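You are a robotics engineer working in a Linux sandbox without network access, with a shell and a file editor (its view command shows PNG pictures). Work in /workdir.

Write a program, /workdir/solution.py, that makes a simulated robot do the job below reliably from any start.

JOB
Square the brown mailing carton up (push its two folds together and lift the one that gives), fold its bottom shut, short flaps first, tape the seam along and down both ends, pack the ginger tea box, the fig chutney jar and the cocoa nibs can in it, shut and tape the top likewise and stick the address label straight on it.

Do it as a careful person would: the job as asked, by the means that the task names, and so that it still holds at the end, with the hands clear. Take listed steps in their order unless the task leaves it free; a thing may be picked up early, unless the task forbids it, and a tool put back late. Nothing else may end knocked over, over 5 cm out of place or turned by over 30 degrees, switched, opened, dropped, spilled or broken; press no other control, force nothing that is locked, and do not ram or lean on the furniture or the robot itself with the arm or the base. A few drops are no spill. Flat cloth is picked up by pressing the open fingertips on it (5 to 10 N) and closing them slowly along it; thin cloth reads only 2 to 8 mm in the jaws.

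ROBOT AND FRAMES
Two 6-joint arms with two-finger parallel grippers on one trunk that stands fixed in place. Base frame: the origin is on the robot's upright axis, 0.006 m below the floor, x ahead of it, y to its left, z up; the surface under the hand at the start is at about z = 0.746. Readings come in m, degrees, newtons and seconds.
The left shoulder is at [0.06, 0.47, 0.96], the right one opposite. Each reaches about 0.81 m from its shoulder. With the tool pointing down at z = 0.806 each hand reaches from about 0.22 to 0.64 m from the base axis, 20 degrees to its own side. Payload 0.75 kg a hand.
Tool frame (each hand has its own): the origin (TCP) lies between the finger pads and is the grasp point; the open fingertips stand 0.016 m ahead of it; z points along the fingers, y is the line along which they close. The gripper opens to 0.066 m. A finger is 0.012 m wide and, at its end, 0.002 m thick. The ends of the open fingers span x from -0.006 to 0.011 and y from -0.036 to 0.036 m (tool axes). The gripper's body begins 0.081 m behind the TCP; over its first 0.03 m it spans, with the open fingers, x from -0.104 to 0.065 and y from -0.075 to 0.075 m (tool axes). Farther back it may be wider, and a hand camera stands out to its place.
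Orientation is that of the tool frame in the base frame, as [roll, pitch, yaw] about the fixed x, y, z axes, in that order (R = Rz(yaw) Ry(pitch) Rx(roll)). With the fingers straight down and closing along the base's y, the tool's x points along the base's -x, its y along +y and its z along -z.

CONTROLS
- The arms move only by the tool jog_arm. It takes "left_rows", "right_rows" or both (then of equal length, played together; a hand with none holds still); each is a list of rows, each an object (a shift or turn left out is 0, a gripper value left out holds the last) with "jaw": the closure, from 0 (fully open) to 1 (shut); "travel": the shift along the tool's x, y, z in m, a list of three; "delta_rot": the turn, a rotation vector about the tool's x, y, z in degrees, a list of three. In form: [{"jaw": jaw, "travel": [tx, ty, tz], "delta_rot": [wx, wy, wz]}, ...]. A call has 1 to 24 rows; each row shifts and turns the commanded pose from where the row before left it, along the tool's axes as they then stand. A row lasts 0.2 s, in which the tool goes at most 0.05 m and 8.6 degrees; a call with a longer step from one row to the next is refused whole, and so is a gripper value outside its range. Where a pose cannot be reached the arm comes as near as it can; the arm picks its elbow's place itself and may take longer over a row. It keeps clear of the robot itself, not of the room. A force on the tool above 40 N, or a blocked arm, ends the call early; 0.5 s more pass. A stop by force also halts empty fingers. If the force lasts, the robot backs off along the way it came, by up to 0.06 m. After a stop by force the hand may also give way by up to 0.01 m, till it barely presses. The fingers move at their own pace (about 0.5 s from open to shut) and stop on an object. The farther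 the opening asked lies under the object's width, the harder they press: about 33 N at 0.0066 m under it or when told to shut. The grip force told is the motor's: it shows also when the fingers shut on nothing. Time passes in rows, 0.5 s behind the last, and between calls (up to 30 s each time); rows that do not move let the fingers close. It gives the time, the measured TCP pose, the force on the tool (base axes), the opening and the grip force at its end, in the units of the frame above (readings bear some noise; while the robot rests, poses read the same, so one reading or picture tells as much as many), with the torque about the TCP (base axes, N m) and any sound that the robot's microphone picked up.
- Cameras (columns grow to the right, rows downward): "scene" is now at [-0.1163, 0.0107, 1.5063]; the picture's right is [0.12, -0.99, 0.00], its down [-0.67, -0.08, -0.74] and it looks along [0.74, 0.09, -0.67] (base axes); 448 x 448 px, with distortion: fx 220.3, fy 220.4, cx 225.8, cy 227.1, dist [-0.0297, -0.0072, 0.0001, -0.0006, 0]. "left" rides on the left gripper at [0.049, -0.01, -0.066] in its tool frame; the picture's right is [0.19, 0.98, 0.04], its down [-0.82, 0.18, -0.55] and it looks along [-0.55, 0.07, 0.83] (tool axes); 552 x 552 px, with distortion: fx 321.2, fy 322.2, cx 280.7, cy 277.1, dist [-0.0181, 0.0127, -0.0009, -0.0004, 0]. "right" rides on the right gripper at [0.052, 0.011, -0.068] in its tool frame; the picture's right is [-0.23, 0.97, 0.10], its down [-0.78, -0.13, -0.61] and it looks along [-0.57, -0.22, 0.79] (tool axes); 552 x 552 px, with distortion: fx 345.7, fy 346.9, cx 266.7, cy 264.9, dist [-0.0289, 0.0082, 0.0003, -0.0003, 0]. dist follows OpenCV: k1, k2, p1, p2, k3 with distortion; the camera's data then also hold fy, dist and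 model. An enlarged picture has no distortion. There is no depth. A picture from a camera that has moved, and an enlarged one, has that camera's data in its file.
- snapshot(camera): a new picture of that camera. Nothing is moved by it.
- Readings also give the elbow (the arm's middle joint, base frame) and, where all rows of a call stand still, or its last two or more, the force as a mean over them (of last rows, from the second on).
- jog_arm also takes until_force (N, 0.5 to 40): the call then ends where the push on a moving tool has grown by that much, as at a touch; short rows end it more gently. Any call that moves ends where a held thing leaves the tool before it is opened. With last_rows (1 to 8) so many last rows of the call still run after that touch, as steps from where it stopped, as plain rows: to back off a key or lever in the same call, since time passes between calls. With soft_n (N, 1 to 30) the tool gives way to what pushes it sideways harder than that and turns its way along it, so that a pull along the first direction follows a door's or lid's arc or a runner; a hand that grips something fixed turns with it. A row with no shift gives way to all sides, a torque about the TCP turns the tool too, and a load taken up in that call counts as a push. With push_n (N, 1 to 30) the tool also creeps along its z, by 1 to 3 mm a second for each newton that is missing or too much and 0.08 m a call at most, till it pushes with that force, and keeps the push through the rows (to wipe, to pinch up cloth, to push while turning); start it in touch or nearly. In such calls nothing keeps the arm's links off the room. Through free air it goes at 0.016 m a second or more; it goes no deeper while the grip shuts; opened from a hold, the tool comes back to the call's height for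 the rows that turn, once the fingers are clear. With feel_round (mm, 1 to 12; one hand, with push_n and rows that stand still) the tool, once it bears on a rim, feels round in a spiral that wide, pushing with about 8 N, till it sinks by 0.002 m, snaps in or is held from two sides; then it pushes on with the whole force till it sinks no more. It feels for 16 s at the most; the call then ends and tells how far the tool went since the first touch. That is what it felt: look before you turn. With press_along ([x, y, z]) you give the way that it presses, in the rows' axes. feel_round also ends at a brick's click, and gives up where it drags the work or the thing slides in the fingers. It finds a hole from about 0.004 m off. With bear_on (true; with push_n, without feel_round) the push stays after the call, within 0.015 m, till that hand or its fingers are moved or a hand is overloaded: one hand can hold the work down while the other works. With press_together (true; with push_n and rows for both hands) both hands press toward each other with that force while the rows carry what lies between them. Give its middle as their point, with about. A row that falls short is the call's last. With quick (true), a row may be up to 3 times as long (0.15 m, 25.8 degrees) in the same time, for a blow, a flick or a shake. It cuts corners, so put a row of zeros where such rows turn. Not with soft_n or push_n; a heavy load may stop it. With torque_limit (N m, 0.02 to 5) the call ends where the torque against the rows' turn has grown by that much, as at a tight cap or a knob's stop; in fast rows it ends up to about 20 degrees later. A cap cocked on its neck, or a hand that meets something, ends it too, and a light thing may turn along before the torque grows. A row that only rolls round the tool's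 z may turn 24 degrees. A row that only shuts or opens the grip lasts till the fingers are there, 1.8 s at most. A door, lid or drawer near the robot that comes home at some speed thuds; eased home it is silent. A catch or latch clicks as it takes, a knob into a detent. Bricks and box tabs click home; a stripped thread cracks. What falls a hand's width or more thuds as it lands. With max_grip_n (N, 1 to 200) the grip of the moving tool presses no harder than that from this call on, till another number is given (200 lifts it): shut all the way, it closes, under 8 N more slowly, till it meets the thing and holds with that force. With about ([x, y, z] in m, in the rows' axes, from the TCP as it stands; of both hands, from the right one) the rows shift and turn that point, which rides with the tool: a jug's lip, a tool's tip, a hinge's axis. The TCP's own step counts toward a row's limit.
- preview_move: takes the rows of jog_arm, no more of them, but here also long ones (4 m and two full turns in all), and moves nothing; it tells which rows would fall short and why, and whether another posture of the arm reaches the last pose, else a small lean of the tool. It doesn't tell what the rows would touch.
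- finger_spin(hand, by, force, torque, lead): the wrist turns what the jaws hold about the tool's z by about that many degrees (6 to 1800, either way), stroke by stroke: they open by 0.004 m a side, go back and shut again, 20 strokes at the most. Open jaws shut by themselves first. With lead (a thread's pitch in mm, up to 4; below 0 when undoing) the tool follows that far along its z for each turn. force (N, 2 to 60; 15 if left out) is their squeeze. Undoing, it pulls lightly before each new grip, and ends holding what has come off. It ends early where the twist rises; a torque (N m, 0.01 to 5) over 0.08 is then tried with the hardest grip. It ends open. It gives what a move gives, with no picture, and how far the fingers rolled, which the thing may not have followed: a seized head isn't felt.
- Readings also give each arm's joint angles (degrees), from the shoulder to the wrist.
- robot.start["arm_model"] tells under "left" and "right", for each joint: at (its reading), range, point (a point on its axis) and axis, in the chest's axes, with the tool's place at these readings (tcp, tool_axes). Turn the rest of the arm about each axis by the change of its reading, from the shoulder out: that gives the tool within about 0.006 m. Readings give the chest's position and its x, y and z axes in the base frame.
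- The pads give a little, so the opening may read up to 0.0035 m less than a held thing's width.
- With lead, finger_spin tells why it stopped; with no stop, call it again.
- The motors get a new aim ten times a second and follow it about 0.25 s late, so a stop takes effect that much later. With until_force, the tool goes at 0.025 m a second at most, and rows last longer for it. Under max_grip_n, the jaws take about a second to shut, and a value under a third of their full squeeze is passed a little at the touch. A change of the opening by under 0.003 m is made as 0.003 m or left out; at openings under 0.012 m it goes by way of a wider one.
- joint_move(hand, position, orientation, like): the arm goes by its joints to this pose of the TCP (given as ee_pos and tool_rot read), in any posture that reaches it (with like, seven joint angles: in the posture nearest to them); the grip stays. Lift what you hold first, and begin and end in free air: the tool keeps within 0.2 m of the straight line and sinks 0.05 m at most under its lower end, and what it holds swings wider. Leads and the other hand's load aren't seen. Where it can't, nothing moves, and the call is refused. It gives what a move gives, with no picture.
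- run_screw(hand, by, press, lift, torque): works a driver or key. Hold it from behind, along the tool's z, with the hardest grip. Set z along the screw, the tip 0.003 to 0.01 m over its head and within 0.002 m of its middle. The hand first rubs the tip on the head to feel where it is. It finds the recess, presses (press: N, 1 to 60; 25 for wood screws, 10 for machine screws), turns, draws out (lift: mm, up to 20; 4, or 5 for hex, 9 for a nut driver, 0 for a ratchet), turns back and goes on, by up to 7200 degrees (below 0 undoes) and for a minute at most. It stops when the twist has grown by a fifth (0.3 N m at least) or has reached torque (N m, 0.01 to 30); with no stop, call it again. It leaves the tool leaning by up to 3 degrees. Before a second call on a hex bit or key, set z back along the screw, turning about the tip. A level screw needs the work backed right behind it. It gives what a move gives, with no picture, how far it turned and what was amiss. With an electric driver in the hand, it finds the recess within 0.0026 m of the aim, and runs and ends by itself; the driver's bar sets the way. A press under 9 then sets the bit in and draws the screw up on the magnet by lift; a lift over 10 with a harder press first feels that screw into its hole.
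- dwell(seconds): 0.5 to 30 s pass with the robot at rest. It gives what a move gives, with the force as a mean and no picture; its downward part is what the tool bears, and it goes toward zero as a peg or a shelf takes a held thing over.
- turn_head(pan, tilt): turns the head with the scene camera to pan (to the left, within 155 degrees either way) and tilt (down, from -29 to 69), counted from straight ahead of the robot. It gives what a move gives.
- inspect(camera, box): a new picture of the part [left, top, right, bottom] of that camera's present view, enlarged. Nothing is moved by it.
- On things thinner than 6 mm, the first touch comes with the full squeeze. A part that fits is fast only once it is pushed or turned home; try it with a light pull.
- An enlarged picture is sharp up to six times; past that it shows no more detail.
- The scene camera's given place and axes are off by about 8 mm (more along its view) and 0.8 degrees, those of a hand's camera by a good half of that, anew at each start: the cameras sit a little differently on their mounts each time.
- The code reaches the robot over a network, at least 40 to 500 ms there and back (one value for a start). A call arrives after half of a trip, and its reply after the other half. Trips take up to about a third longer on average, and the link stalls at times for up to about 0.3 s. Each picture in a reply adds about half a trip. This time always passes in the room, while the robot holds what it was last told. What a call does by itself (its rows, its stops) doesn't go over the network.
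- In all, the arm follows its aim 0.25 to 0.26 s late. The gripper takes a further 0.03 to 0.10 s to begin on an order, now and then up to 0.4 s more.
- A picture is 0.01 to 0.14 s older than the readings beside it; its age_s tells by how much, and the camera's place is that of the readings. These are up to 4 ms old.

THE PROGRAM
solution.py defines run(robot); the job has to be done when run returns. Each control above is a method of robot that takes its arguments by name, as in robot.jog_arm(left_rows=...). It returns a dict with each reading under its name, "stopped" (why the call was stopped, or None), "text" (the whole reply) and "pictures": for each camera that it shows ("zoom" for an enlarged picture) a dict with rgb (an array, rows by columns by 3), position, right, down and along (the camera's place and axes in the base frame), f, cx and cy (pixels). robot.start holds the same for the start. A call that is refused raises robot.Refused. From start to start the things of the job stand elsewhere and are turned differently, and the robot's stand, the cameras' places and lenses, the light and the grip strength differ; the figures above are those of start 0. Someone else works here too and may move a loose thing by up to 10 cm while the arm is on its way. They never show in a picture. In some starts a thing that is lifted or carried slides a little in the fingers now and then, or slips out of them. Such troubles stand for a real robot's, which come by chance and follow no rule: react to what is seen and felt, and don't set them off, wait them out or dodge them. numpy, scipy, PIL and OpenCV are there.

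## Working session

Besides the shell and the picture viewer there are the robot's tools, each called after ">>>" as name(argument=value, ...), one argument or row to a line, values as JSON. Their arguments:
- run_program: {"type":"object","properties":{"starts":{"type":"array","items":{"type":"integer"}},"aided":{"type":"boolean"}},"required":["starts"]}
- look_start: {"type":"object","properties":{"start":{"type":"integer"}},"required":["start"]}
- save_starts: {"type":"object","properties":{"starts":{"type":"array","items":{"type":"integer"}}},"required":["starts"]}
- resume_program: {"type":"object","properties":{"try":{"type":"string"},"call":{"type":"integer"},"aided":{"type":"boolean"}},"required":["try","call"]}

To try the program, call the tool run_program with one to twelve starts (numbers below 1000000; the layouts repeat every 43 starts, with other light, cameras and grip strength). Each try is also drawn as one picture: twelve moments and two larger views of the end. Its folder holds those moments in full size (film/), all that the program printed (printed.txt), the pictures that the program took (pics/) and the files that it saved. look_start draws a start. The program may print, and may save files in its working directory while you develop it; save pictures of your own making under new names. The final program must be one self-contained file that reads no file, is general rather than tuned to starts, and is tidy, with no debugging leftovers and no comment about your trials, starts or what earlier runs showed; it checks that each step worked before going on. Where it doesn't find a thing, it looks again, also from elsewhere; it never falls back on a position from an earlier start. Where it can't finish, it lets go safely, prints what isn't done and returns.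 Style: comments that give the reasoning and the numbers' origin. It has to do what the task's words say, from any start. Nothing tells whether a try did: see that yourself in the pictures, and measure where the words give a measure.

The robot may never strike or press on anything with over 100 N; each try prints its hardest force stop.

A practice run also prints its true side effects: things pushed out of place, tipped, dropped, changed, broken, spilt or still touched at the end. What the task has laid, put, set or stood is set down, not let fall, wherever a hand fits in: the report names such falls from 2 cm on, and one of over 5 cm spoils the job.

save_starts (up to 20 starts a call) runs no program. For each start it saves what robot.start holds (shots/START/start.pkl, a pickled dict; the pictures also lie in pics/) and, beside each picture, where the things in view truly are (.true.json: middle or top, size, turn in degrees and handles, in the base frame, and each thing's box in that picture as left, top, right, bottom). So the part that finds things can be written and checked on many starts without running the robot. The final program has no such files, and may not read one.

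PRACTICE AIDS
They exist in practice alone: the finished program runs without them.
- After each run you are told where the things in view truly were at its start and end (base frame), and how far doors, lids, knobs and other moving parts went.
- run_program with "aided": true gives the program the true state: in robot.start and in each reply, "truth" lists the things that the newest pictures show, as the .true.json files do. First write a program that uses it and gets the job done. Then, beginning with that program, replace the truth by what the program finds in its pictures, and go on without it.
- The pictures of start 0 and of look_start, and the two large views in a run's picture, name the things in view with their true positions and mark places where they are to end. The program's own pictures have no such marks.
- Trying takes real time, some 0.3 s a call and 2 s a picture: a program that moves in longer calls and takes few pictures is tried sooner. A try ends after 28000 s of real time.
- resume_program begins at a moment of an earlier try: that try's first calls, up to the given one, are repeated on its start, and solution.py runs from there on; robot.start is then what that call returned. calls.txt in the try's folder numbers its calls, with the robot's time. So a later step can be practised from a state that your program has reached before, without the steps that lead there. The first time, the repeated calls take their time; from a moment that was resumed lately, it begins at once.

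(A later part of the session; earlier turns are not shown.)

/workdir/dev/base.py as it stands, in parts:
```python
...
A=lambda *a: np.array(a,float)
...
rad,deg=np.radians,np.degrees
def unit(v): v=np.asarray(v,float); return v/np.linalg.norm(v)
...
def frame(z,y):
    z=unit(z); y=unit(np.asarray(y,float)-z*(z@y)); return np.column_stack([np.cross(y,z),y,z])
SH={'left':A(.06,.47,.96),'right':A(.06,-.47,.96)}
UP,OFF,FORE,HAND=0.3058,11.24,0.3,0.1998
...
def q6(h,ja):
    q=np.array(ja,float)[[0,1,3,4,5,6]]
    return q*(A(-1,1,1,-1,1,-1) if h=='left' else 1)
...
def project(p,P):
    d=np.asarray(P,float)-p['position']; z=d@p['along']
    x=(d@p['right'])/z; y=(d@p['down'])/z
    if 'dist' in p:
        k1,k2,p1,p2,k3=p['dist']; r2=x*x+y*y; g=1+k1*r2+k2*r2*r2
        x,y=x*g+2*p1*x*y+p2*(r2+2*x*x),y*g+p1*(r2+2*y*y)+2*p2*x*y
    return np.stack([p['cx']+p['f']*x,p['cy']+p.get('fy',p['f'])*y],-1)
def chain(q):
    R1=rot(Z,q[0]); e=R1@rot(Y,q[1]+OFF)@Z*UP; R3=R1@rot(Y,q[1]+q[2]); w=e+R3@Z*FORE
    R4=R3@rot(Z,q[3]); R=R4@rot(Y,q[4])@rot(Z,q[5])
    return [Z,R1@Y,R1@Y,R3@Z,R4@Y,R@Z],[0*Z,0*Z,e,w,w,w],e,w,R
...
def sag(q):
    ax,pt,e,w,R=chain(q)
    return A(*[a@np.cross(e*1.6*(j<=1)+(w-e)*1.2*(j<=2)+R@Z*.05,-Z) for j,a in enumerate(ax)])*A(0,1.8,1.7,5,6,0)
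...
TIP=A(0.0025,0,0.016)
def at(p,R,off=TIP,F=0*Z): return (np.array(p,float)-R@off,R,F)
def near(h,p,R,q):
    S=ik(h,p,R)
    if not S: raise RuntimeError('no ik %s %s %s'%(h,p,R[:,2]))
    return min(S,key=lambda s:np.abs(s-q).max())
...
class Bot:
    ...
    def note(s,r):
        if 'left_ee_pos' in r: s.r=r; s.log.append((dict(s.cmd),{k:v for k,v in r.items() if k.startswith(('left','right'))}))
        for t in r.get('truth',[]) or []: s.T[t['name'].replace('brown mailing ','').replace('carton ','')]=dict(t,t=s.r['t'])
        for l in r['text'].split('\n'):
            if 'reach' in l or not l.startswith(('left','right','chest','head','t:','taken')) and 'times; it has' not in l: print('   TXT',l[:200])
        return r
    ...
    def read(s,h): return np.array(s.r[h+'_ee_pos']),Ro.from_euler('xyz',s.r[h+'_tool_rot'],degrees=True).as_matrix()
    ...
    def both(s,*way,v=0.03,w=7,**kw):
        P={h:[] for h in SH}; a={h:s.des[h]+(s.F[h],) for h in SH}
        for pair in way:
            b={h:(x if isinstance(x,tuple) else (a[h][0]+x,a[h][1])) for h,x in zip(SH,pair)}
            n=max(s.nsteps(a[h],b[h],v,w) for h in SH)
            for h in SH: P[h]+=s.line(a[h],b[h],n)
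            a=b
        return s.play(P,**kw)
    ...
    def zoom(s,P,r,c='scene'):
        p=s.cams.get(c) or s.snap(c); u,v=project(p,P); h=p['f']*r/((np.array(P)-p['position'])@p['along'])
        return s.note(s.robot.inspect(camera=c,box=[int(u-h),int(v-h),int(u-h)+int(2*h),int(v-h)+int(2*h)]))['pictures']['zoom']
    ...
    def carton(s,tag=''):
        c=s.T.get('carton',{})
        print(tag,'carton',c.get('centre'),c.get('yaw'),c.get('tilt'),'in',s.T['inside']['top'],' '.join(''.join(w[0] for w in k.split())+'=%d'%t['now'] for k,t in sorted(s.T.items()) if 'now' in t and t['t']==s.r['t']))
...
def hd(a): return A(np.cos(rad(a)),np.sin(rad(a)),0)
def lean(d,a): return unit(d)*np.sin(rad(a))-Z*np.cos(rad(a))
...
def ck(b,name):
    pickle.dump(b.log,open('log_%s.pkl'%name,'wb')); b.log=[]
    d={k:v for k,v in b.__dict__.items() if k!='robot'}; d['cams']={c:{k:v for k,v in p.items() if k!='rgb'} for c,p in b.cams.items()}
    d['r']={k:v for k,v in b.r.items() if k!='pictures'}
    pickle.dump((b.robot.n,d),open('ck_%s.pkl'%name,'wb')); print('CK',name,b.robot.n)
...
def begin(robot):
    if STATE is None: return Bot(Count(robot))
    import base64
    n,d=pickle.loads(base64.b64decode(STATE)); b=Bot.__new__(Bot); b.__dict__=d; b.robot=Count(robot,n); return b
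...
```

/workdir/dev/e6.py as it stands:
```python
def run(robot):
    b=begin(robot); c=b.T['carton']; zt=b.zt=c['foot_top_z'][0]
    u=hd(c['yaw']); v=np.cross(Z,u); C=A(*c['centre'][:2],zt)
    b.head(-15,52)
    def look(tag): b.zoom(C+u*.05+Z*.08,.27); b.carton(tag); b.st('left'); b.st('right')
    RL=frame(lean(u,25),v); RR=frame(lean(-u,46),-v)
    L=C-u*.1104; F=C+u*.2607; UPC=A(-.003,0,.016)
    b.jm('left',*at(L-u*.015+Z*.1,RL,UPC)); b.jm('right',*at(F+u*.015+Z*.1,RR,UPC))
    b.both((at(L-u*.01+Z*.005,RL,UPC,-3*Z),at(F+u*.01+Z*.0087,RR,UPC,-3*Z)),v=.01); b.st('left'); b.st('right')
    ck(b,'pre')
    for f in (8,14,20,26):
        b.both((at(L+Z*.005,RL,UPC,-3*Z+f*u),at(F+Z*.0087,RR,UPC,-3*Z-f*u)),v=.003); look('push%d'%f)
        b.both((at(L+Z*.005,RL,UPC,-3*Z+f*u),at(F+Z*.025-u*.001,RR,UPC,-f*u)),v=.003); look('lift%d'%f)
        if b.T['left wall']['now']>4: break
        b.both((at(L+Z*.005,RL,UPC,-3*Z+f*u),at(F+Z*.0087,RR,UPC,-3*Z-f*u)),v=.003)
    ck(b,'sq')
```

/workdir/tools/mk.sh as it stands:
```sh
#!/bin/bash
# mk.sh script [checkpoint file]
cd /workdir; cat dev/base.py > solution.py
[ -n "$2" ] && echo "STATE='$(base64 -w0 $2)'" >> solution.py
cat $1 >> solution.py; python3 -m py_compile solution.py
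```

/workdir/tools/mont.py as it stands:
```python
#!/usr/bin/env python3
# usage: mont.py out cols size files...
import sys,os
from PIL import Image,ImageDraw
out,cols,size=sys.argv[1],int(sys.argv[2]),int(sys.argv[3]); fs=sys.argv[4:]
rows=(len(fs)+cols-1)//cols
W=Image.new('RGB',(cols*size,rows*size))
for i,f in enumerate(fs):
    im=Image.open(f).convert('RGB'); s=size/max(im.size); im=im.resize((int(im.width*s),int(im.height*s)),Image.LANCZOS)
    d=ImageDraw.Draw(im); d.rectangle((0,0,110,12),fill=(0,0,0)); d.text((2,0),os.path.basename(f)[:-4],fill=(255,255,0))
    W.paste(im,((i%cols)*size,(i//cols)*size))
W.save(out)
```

>>> run_program(
  starts=[16],
  aided=true,
)

```text
start 16: the program crashed; ended at 8 s after 4 calls; force stops 0; side effects: none; picture: runs/012_start16/film.png
truly, at the start (base frame, m): brown mailing carton middle [0.44, -0.133, 0.739], turned -101.0 degrees; ginger tea box middle [0.271, 0.129, 0.766], turned -34.0 degrees; brown mailing carton inside top [0.396, -0.124, 0.815], turned -101.0 degrees; fig chutney jar middle [0.41, 0.119, 0.77], turned -80.0 degrees; cocoa nibs can middle [0.339, 0.207, 0.77], turned -114.0 degrees; address label middle [0.537, 0.135, 0.812], turned -70.0 degrees; brown mailing carton front bottom flap middle [0.352, -0.116, 0.739], turned to 0.0 degrees (shut 90.0, open 0.0); brown mailing carton back bottom flap middle [0.324, -0.263, 0.748], turned to 0.0 degrees (shut 90.0, open 0.0); brown mailing carton back wall middle [0.412, -0.28, 0.748], turned to 178.0 degrees (shut 90.0, open 0.0); brown mailing carton left bottom flap middle [0.363, -0.082, 0.745], turned to 0.0 degrees (shut 90.0, open 0.0); brown mailing carton left wall middle [0.446, -0.098, 0.745], turned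 to 2.0 degrees (shut 90.0, open 0.0); brown mailing carton front top flap middle [0.527, -0.149, 0.739], turned to 0.0 degrees (shut 90.0, open 0.0); brown mailing carton back top flap middle [0.499, -0.296, 0.748], turned to 0.0 degrees (shut 90.0, open 0.0); brown mailing carton left top flap middle [0.53, -0.114, 0.745], turned to 0.0 degrees (shut 90.0, open 0.0); label feeder middle [0.561, 0.144, 0.774], turned -70.0 degrees; carton leaflet middle [0.695, -0.222, 0.87], turned -92.0 degrees
truly, at the end (base frame, m): brown mailing carton middle [0.44, -0.133, 0.739], turned -101.0 degrees; ginger tea box middle [0.271, 0.129, 0.766], turned -34.0 degrees; brown mailing carton inside top [0.396, -0.124, 0.815], turned -101.0 degrees; fig chutney jar middle [0.41, 0.119, 0.77], turned -80.0 degrees; cocoa nibs can middle [0.339, 0.207, 0.77], turned -114.0 degrees; address label middle [0.537, 0.135, 0.812], turned -70.0 degrees; brown mailing carton right wall middle [0.405, -0.315, 0.741], turned to 2.0 degrees (shut 90.0, open 0.0); brown mailing carton left wall middle [0.446, -0.098, 0.745], turned to 2.0 degrees (shut 90.0, open 0.0); brown mailing carton right bottom flap middle [0.322, -0.298, 0.741], turned to -0.0 degrees (shut 90.0, open 0.0); brown mailing carton back wall middle [0.412, -0.28, 0.748], turned to 178.0 degrees (shut 90.0, open 0.0); brown mailing carton right top flap middle [0.489, -0.33, 0.741], turned to -0.0 degrees (shut 90.0, open 0.0); brown mailing carton left bottom flap middle [0.363, -0.082, 0.745], turned to 0.0 degrees (shut 90.0, open 0.0); brown mailing carton left top flap middle [0.53, -0.114, 0.745], turned to 0.0 degrees (shut 90.0, open 0.0); brown mailing carton back bottom flap middle [0.324, -0.263, 0.748],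 turned to 0.0 degrees (shut 90.0, open 0.0); brown mailing carton back top flap middle [0.499, -0.296, 0.748], turned to 0.0 degrees (shut 90.0, open 0.0); label feeder middle [0.561, 0.144, 0.774], turned -70.0 degrees
truly, parts that move: brown mailing carton front bottom flap turns from 90 (shut) to 0 (open) degrees: 0 at the start, 0 to 0 on the way, 0 at the end; brown mailing carton back bottom flap turns from 90 (shut) to 0 (open) degrees: 0 at the start, 0 to 0 on the way, 0 at the end; brown mailing carton back wall turns from 90 (shut) to 0 (open) degrees: 178 at the start, 178 to 178 on the way, 178 at the end; brown mailing carton left bottom flap turns from 90 (shut) to 0 (open) degrees: 0 at the start, 0 to 0 on the way, 0 at the end; brown mailing carton left wall turns from 90 (shut) to 0 (open) degrees: 2 at the start, 2 to 2 on the way, 2 at the end; brown mailing carton front top flap turns from 90 (shut) to 0 (open) degrees: 0 at the start, 0 to 0 on the way, 0 at the end; brown mailing carton back top flap turns from 90 (shut) to 0 (open) degrees: 0 at the start, 0 to 0 on the way, 0 at the end; brown mailing carton left top flap turns from 90 (shut) to 0 (open) degrees: 0 at the start, 0 to 0 on the way, 0 at the end
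Traceback (most recent call last):
  File "solution.py", line 177, in run
    b.both((at(L-u*.01+Z*.005,RL,UPC,-3*Z),at(F+u*.01+Z*.0087,RR,UPC,-3*Z)),v=.01); b.st('left'); b.st('right')
    ~~~~~~^^^^^^^^^^^^^^^^^^^^^^^^^^^^^^^^^^^^^^^^^^^^^^^^^^^^^^^^^^^^^^^^^^^^^^^^
  File "solution.py", line 133, in both
    return s.play(P,**kw)
           ~~~~~~^^^^^^^^
  File "solution.py", line 101, in play
    for p,R in path[i:i+24]:
        ^^^
ValueError: too many values to unpack (expected 2)
```

```bash
cd /workdir; sed -i 's/for p,R in path\[i:i+24\]:/for p,R,_ in path[i:i+24]:/' dev/base.py
cat > tools/dry.py <<'E'
#!/usr/bin/env python3
# dry run of solution.py against a kinematic stub, to catch plain errors
import sys,pickle,json,numpy as np,runpy,os,io,contextlib
from scipy.spatial.transform import Rotation as Ro
st=sys.argv[1] if len(sys.argv)>1 else '16'
G=runpy.run_path('/workdir/solution.py')
S=pickle.load(open(f'/workdir/shots/{st}/start.pkl','rb')); S['truth']=json.load(open(f'/workdir/shots/{st}/pics/000_scene.true.json'))['things']
class Stub:
    class Refused(Exception): pass
    start=S; n=0
    def __getattr__(s,k):
        def f(**kw):
            Stub.n+=1; json.dumps(kw)
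            r=dict(S); r['text']=''; r['stopped']=None; r['pictures']=dict(S['pictures'],zoom=S['pictures']['scene']); return r
        return f
os.makedirs('/tmp/dry',exist_ok=True); os.chdir('/tmp/dry')
with contextlib.redirect_stdout(io.StringIO()): G['run'](Stub())
print('dry ok',Stub.n,'calls')
E
chmod +x tools/dry.py; echo 'tools/dry.py 2>&1 | tail -8' >> tools/mk.sh; tools/mk.sh dev/e6.py
```

```text
dry ok 25 calls
```

>>> run_program(
  starts=[16],
  aided=true,
)

```text
start 16: the program ran to its end; ended at 15 s after 9 calls; force stops 0; side effects: parcel is still touched; parcel right is still touched; parcel back is still touched; parcel left is still touched; picture: runs/013_start16/film.png
truly, at the start (base frame, m): brown mailing carton middle [0.44, -0.133, 0.739], turned -101.0 degrees; ginger tea box middle [0.271, 0.129, 0.766], turned -34.0 degrees; brown mailing carton inside top [0.396, -0.124, 0.815], turned -101.0 degrees; fig chutney jar middle [0.41, 0.119, 0.77], turned -80.0 degrees; cocoa nibs can middle [0.339, 0.207, 0.77], turned -114.0 degrees; address label middle [0.537, 0.135, 0.812], turned -70.0 degrees; brown mailing carton front bottom flap middle [0.352, -0.116, 0.739], turned to 0.0 degrees (shut 90.0, open 0.0); brown mailing carton back bottom flap middle [0.324, -0.263, 0.748], turned to 0.0 degrees (shut 90.0, open 0.0); brown mailing carton back wall middle [0.412, -0.28, 0.748], turned to 178.0 degrees (shut 90.0, open 0.0); brown mailing carton left bottom flap middle [0.363, -0.082, 0.745], turned to 0.0 degrees (shut 90.0, open 0.0); brown mailing carton left wall middle [0.446, -0.098, 0.745], turned to 2.0 degrees (shut 90.0, open 0.0); brown mailing carton front top flap middle [0.527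, -0.149, 0.739], turned to 0.0 degrees (shut 90.0, open 0.0); brown mailing carton back top flap middle [0.499, -0.296, 0.748], turned to 0.0 degrees (shut 90.0, open 0.0); brown mailing carton left top flap middle [0.53, -0.114, 0.745], turned to 0.0 degrees (shut 90.0, open 0.0); label feeder middle [0.561, 0.144, 0.774], turned -70.0 degrees; carton leaflet middle [0.695, -0.222, 0.87], turned -92.0 degrees
truly, at the end (base frame, m): brown mailing carton middle [0.445, -0.135, 0.739], turned -101.0 degrees; ginger tea box middle [0.271, 0.129, 0.766], turned -34.0 degrees; brown mailing carton inside top [0.402, -0.127, 0.816], turned -101.0 degrees; fig chutney jar middle [0.41, 0.119, 0.77], turned -80.0 degrees; cocoa nibs can middle [0.339, 0.207, 0.77], turned -114.0 degrees; address label middle [0.537, 0.135, 0.812], turned -70.0 degrees; brown mailing carton left wall middle [0.452, -0.099, 0.756], turned to 9.6 degrees (shut 90.0, open 0.0); brown mailing carton right wall middle [0.411, -0.316, 0.751], turned to 9.6 degrees (shut 90.0, open 0.0); brown mailing carton left bottom flap middle [0.369, -0.083, 0.756], turned to 0.0 degrees (shut 90.0, open 0.0); brown mailing carton right bottom flap middle [0.328, -0.3, 0.751], turned to 0.1 degrees (shut 90.0, open 0.0); brown mailing carton back wall middle [0.418, -0.28, 0.767], turned to 170.4 degrees (shut 90.0, open 0.0); brown mailing carton left top flap middle [0.536, -0.115, 0.756], turned to 0.0 degrees (shut 90.0, open 0.0); brown mailing carton right top flap middle [0.495, -0.332, 0.751], turned to -0.0 degrees (shut 90.0, open 0.0); brown mailing carton front bottom flap middle [0.358, -0.118, 0.739], turned to 0.1 degrees (shut 90.0, open 0.0); brown mailing carton back bottom flap middle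 [0.331, -0.264, 0.767], turned to 0.0 degrees (shut 90.0, open 0.0); brown mailing carton front top flap middle [0.533, -0.152, 0.739], turned to 0.0 degrees (shut 90.0, open 0.0)
truly, parts that move: brown mailing carton front bottom flap turns from 90 (shut) to 0 (open) degrees: 0 at the start, 0 to 0.1 on the way, 0.1 at the end; brown mailing carton back bottom flap turns from 90 (shut) to 0 (open) degrees: 0 at the start, 0 to 0 on the way, 0 at the end; brown mailing carton back wall turns from 90 (shut) to 0 (open) degrees: 178 at the start, 170.4 to 178 on the way, 170.4 at the end; brown mailing carton left bottom flap turns from 90 (shut) to 0 (open) degrees: 0 at the start, 0 to 0 on the way, 0 at the end; brown mailing carton left wall turns from 90 (shut) to 0 (open) degrees: 2 at the start, 2 to 9.6 on the way, 9.6 at the end; brown mailing carton front top flap turns from 90 (shut) to 0 (open) degrees: 0 at the start, 0 to 0 on the way, 0 at the end; brown mailing carton back top flap turns from 90 (shut) to 0 (open) degrees: 0 at the start, 0 to 0 on the way, 0 at the end; brown mailing carton left top flap turns from 90 (shut) to 0 (open) degrees: 0 at the start, 0 to 0 on the way, 0 at the end
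 l t 10.5 err [-1.4  1.2  0. ] rot [ 0.2  0.2 -0.1] F [-14.2, 15.3, 7.5] w 0.0655
 r t 10.5 err [-1.  -0.9 -0.6] rot [-0.6  0.   0.3] F [-10.0, -2.7, 14.5] w 0.0659
CK pre 5
push8 carton [0.445, -0.135, 0.74] -101.0 0 in [0.401, -0.127, 0.816] bbf=0 btf=0 bw=177 fbf=0 ftf=0 lbf=0 ltf=0 lw=2 rbf=0
 l t 12.1 err [-0.7 -1.5  0.8] rot [-0.  -0.5  0.1] F [-15.5, 26.0, 6.3] w 0.0659
 r t 12.1 err [-0.5 -1.5 -0. ] rot [ 0.2 -0.1 -0.2] F [2.0, -14.4, 3.3] w 0.0659
lift8 carton [0.445, -0.135, 0.739] -101.0 0 in [0.402, -0.127, 0.816] bbf=0 btf=0 bw=170 fbf=0 ftf=0 lbf=0 ltf=0 lw=9 rbf=0
 l t 14.4 err [-1.  -1.2 -0.3] rot [ 0.1 -0.3  0.4] F [-15.7, 23.6, 6.2] w 0.0659
 r t 14.4 err [ 0.  -0.4  1.9] rot [ 0.7 -0.   0. ] F [4.4, -15.9, -8.5] w 0.0659
CK sq 9
```

```bash
cd /workdir; tools/mont.py /tmp/m.png 4 448 runs/004_start0/pics/0{05,06,07}_zoom.png runs/003_start0/pics/010_right.png runs/004_start0/pics/0{11,17,23,29}_zoom.png
cat > /tmp/k.py <<'E'
exec(open('/workdir/dev/base.py').read())
import sys,glob
L=[]
for f in glob.glob('/workdir/runs/*_start16/log_*.pkl'): L+=pickle.load(open(f,'rb'))
for h in SH:
  for cmd,r in L:
    q=q6(h,r[h+'_joint angles']); 
    try: qc=near(h,*cmd[h][:2],q)
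    except: continue
    ax,pt,e,w,R=chain(q); p=w+R@Z*HAND
    tau=np.array([np.cross(a,p-o)@r[h+'_force']+a@r[h+'_wrist_torque'] for a,o in zip(ax,pt)])
    print(h[0],np.round(q-qc-sag(q),2),np.round(tau,2))
E
python3 /tmp/k.py
```

```text
l [ 0.    0.01  0.   -0.01  0.   -0.  ] [-0.2  -0.28 -0.4  -0.11 -0.13  0.  ]
l [ 0.    0.01  0.   -0.01  0.   -0.  ] [-0.24 -0.02  0.05 -0.13 -0.01  0.01]
l [ -0.1   41.24 -33.51 -25.41 -20.45 106.1 ] [-1.92  1.13  4.17  0.18  4.03  0.02]
l [-0.02 -0.81 -0.28  0.16  0.6  -0.23] [-2.18  1.6   4.39  0.13  4.04  0.01]
l [ 0.23 -1.62  0.69 -0.01  0.18 -0.11] [-0.58 -0.18  3.8   0.31  4.   -0.04]
l [ 1.46 -1.5   1.04  0.81 -0.18 -0.02] [ 3.07  1.9   6.02  1.47  5.01 -0.08]
l [ 1.46 -1.4   1.04  0.81 -0.18 -0.32] [ 2.05  1.69  5.65  1.27  4.77 -0.09]
r [ 0.    0.    0.    0.01  0.   -0.  ] [-0.07  0.11  0.03 -0.02 -0.05  0.01]
r [ 0.    0.    0.    0.01  0.   -0.  ] [-0.19 -0.14  0.07 -0.04  0.04  0.02]
r [ 0.    0.    0.    0.01  0.   -0.  ] [ 0.36 -0.14  0.03  0.22  0.   -0.01]
r [ -59.      2.65   46.77 -119.99 -141.07    1.5 ] [-0.9   1.07 -2.19  0.59  2.06 -0.01]
r [-0.15 -1.35  0.46 -0.62 -0.44  0.38] [ 0.01 -2.12  2.91 -1.15 -2.27  0.07]
r [-1.54 -0.91 -0.21 -0.16  0.67 -0.67] [-4.61 -2.03 -2.54  0.07  1.46 -0.13]
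r [-1.52  0.92 -0.57 -0.24  1.11 -0.24] [-5.72  0.96 -2.63 -0.1   4.05  0.01]
```

View /tmp/m.png

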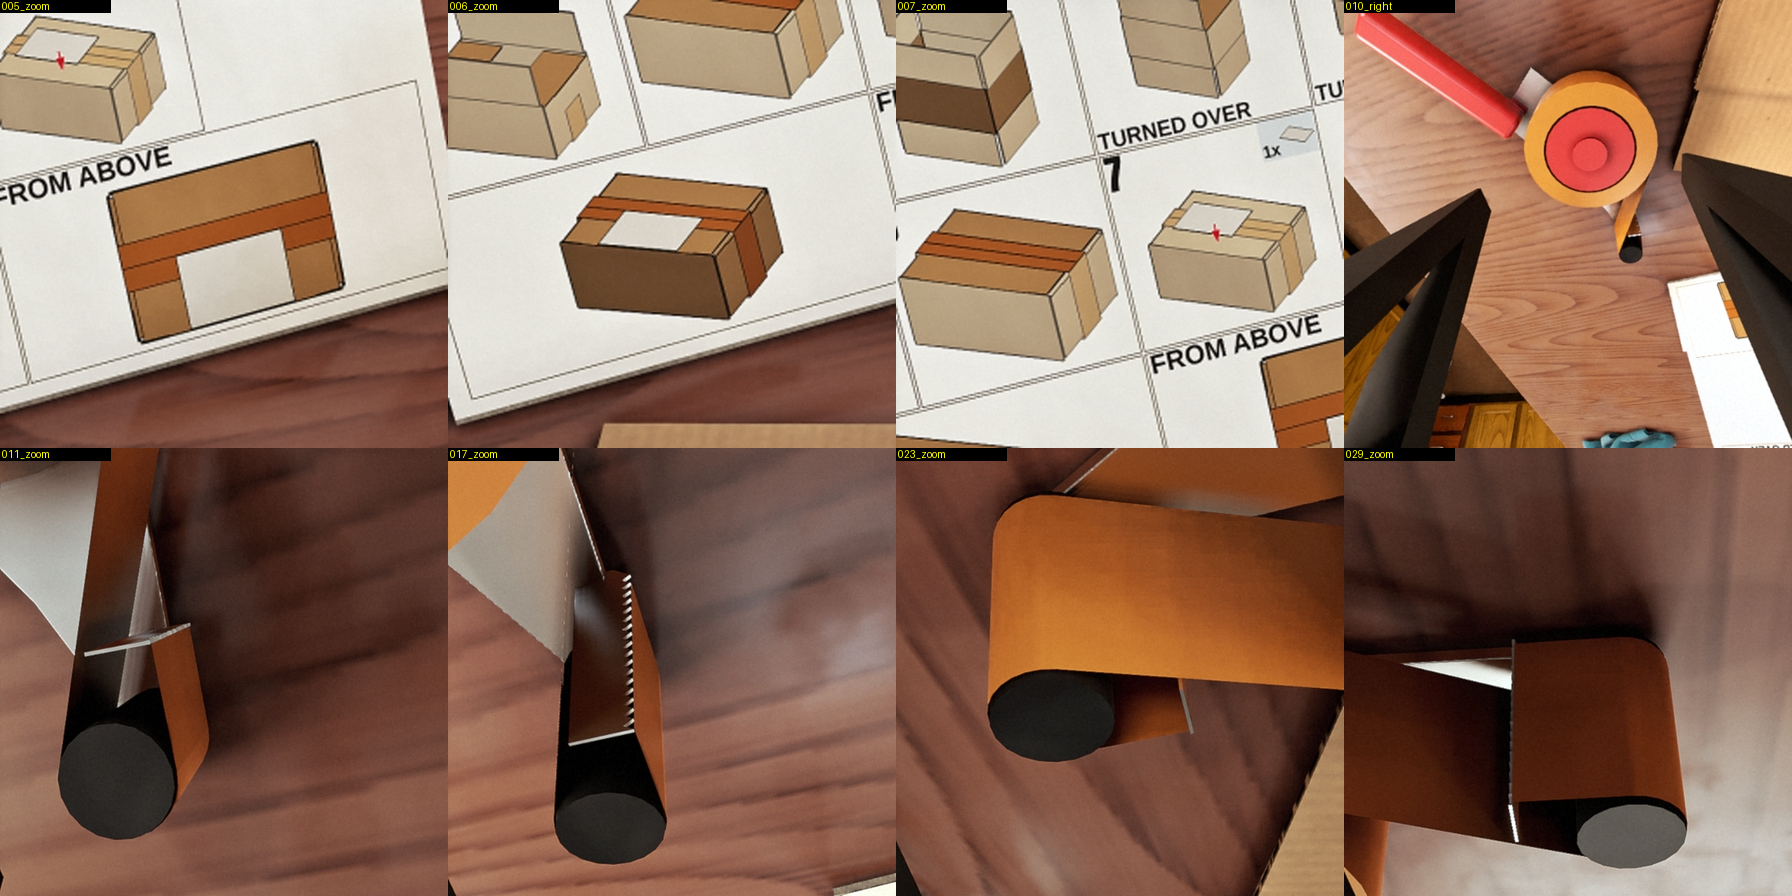

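```bash
cd /workdir; cat > tools/plans.py <<'E'
import json,glob,numpy as np,cv2,pickle
exec(open('/workdir/dev/base.py').read())
W=np.zeros((5*330,4*490,3),np.uint8)
for s in range(20):
    T={}
    for f in glob.glob(f'shots/{s}/pics/*.true.json'):
        for t in json.load(open(f))['things']: T[t['name']]=t
    p=pickle.load(open(f'shots/{s}/start.pkl','rb'))['pictures']['scene']
    c=T['brown mailing carton']; zt=c['foot_top_z'][0]
    k=340
    jj,ii=np.meshgrid(np.arange(486),np.arange(326)); P=np.stack([.95-ii/k,.52-jj/k,0*ii+zt],-1)
    uv=project(p,P).astype(np.float32); im=cv2.remap(p['rgb'],uv[...,0],uv[...,1],cv2.INTER_CUBIC)[...,::-1].copy()
    px=lambda q:(int((.52-q[1])*k),int((.95-q[0])*k))
    def rect(c,yaw,a0,a1,b,col):
        u=hd(yaw);v=np.cross(Z,u); cv2.polylines(im,[np.array([px(np.array(c)+u*a+v*bb) for a,bb in((a0,-b),(a1,-b),(a1,b),(a0,b))])],True,col,1)
    rect(c['centre'],c['yaw'],-.11,.26,.125,(0,255,0))
    for n,t in T.items():
        if 'size' in t and 'carton' not in n or 'leaflet' in n: rect(t['centre'],t['yaw'],-t['size'][0]/2,t['size'][0]/2,t['size'][1]/2,(255,255,0))
    for h in SH: cv2.circle(im,px(SH[h]),int(.59*k),(255,0,255),1)
    cv2.putText(im,str(s),(5,25),0,.9,(0,255,255),2)
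    W[s//4*330:s//4*330+326,s%4*490:s%4*490+486]=im
cv2.imwrite('/tmp/m.png',W)
E
python3 tools/plans.py
```

```text
Traceback (most recent call last):
  File "/workdir/tools/plans.py", line 9, in <module>
    c=T['brown mailing carton']; zt=c['foot_top_z'][0]
      ~^^^^^^^^^^^^^^^^^^^^^^^^
KeyError: 'brown mailing carton'
```

View /tmp/m.png

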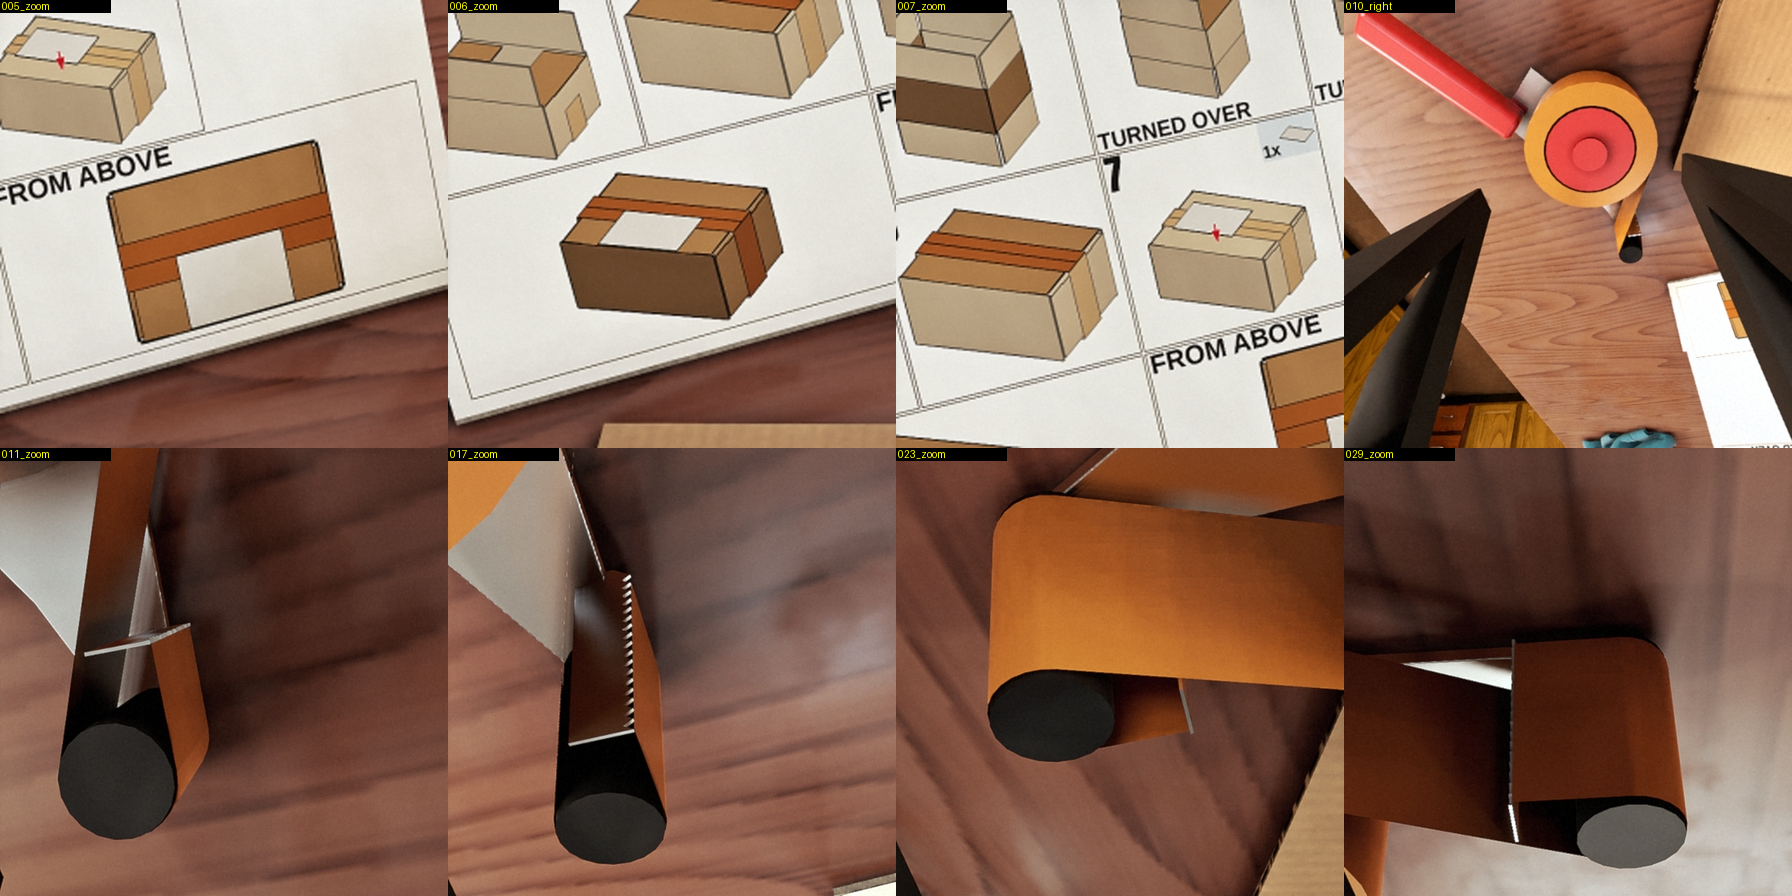

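```bash
cd /workdir; python3 - <<'E'
s=open('tools/plans.py').read()
s=s.replace("c=T['brown mailing carton']; zt=c['foot_top_z'][0]","i=T['brown mailing carton inside']; c=dict(yaw=i['yaw'],centre=A(*i['top'])+np.cross(Z,hd(i['yaw']))*.045); zt=T['fig chutney jar']['foot_top_z'][0]")
open('tools/plans.py','w').write(s)
E
python3 tools/plans.py
```

```text
(no output)
```

View /tmp/m.png

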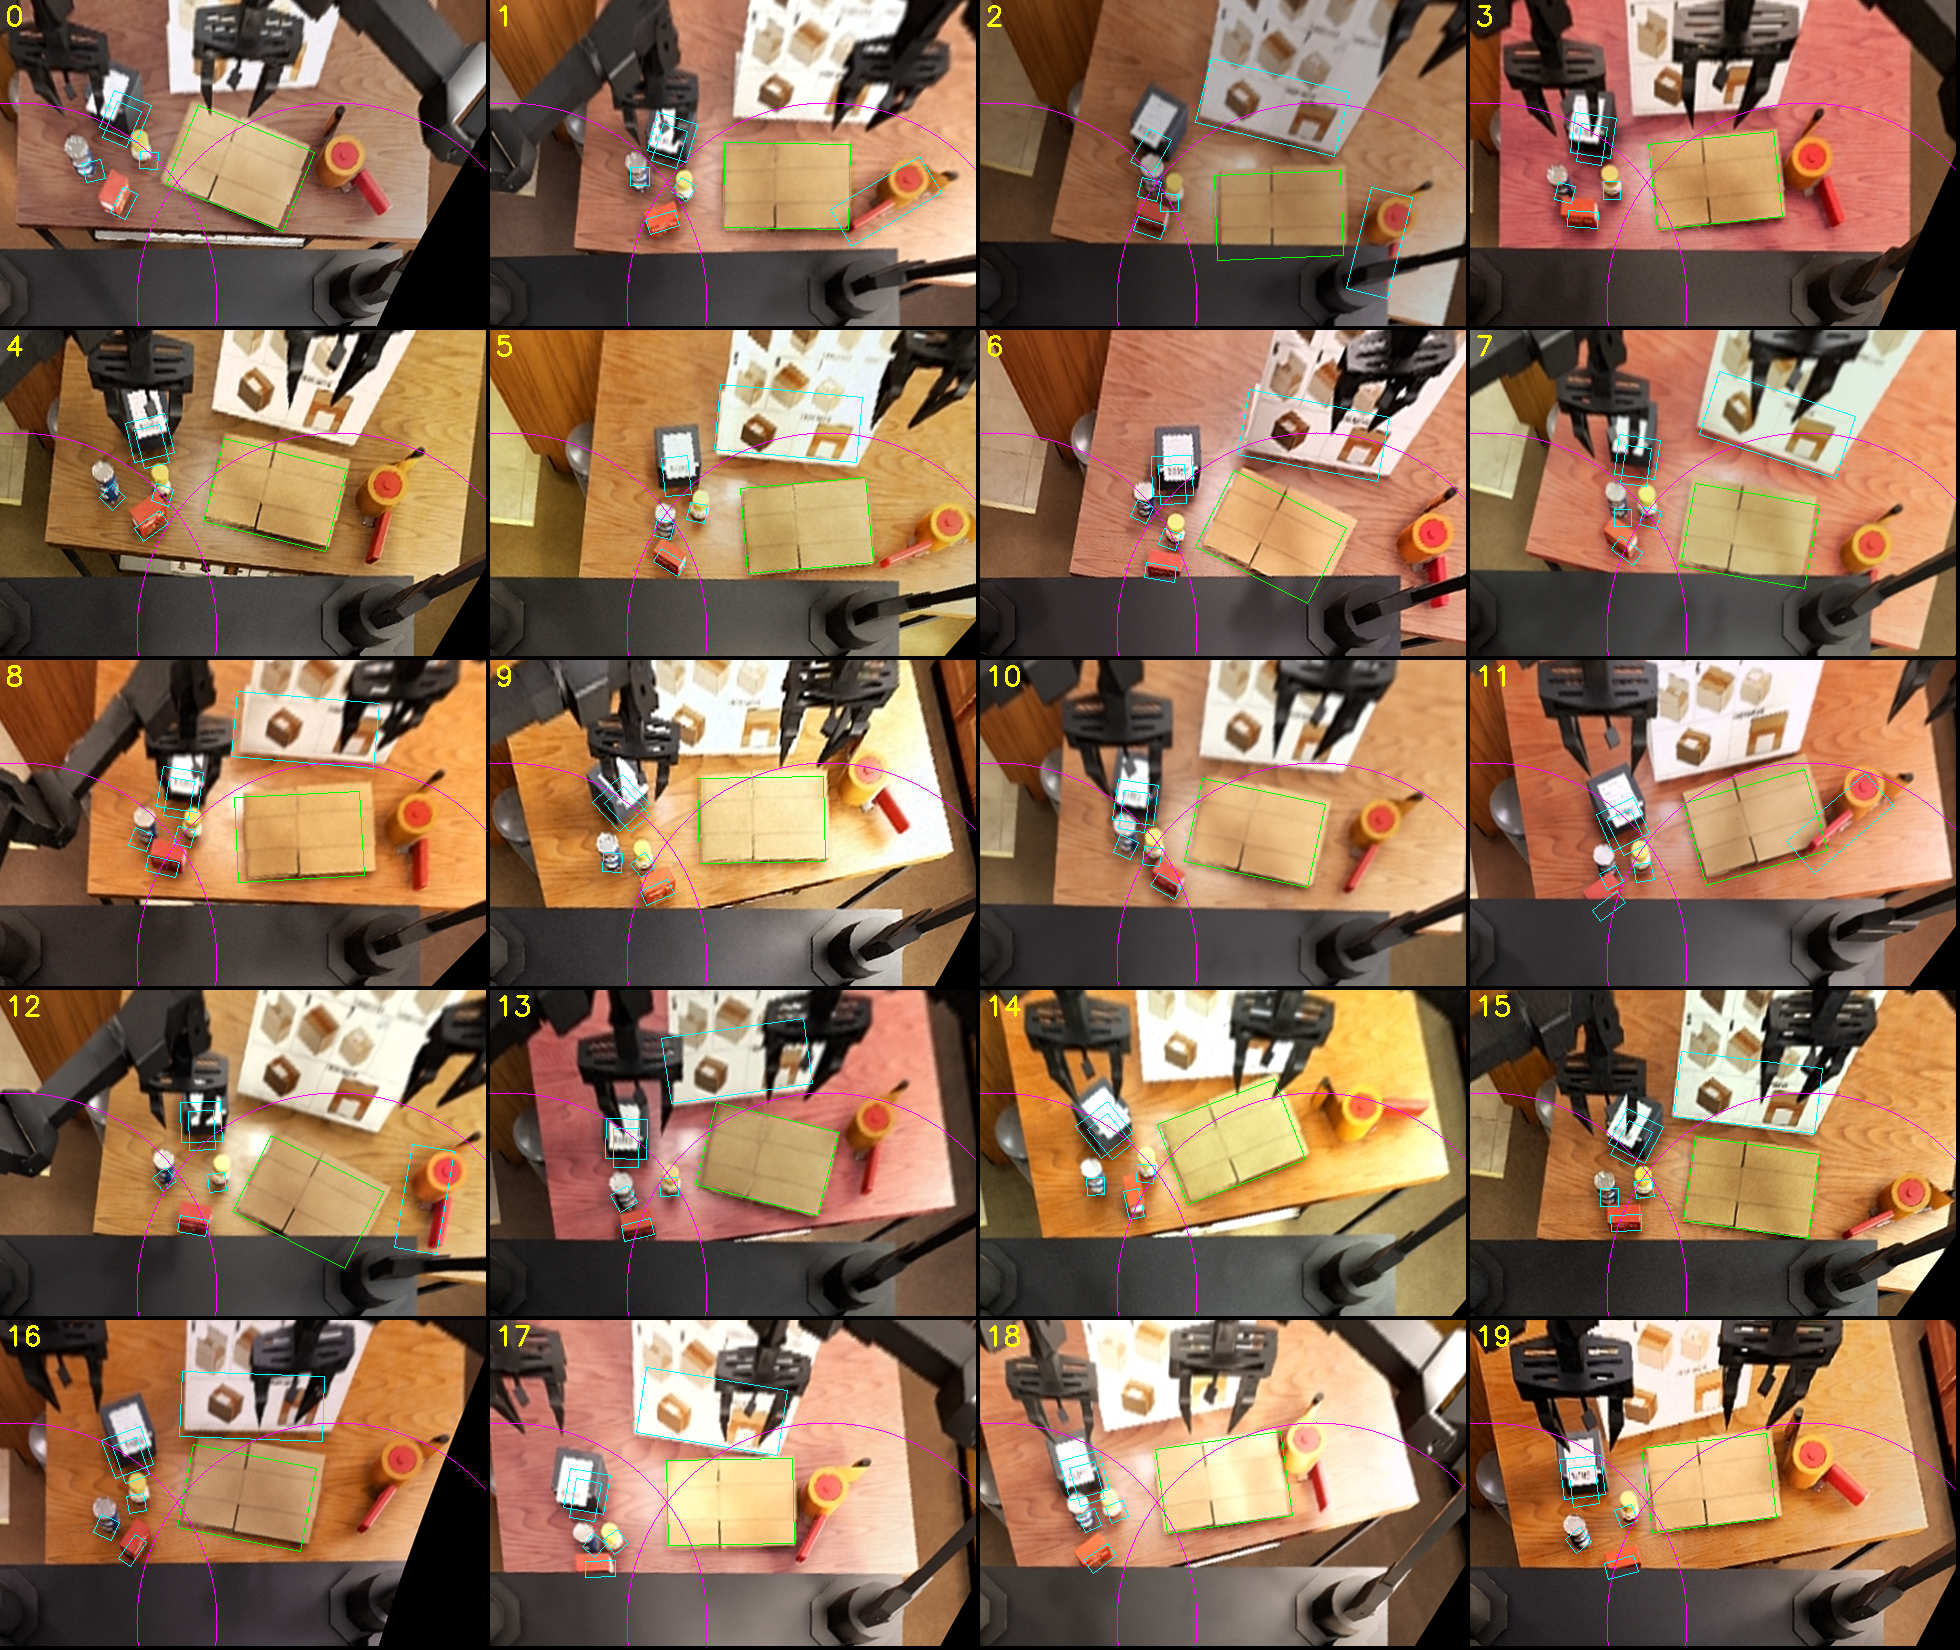

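```bash
cd /workdir; cat > dev/e7.py <<'E'
def run(robot):
    b=begin(robot); c=b.T['carton']; zt=b.zt
    u=hd(c['yaw']); v=np.cross(Z,u); C=A(*c['centre'][:2],zt)
    def look(tag): b.zoom(C+u*.05+Z*.08,.27); b.carton(tag); b.st('left'); b.st('right')
    RL=lambda t: frame(lean(u,t),v); RR=lambda t: frame(lean(-u,t),-v)
    L=C-u*.1104+Z*.0035; B=L+u*.2208; UPC=A(-.003,0,.016); SIDE=A(-.008,0,0)
    w=lambda a: u*np.cos(rad(a))+Z*np.sin(rad(a))
    def arc(a):
        F=B+w(a)*.1503; d=unit(F-L)*np.interp(a,[10,30],[8,4])
        return at(L+Z*.0015,RL(25),UPC,d-3*Z),at(F,RR(np.interp(a,[15,55],[46,28])),UPC,-d)
    b.both(*[arc(a) for a in np.arange(10,55.1,2.5)]); look('55')
    def arc2(a,f=2,gap=0):
        return at(L+w(a)*.028+w(a+90)*(.0035+gap),RL(60),TIP,f*u),at(B+w(a)*.1503+w(a-90)*.0035+u*gap,RR(12),SIDE,-f*u)
    b.both((-u*.01+Z*.01,u*.035)); look('rel')
    b.both(arc2(45,0,.01)); look('regrip')
    b.both(*[arc2(a) for a in np.arange(45,90.1,2.5)]); look('90')
    b.both(arc2(75,0,.01)); look('rel')
    b.both(*[arc2(a) for a in np.arange(75,100.1,2.5)]); look('100')
    b.both(arc2(80,0,.01),v=.005); look('rel')
    b.note(b.robot.dwell(seconds=20)); look('wait')
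    ck(b,'sq')
E
tools/mk.sh dev/e7.py runs/013_start16/ck_sq.pkl
```

```text
dry ok 16 calls
```

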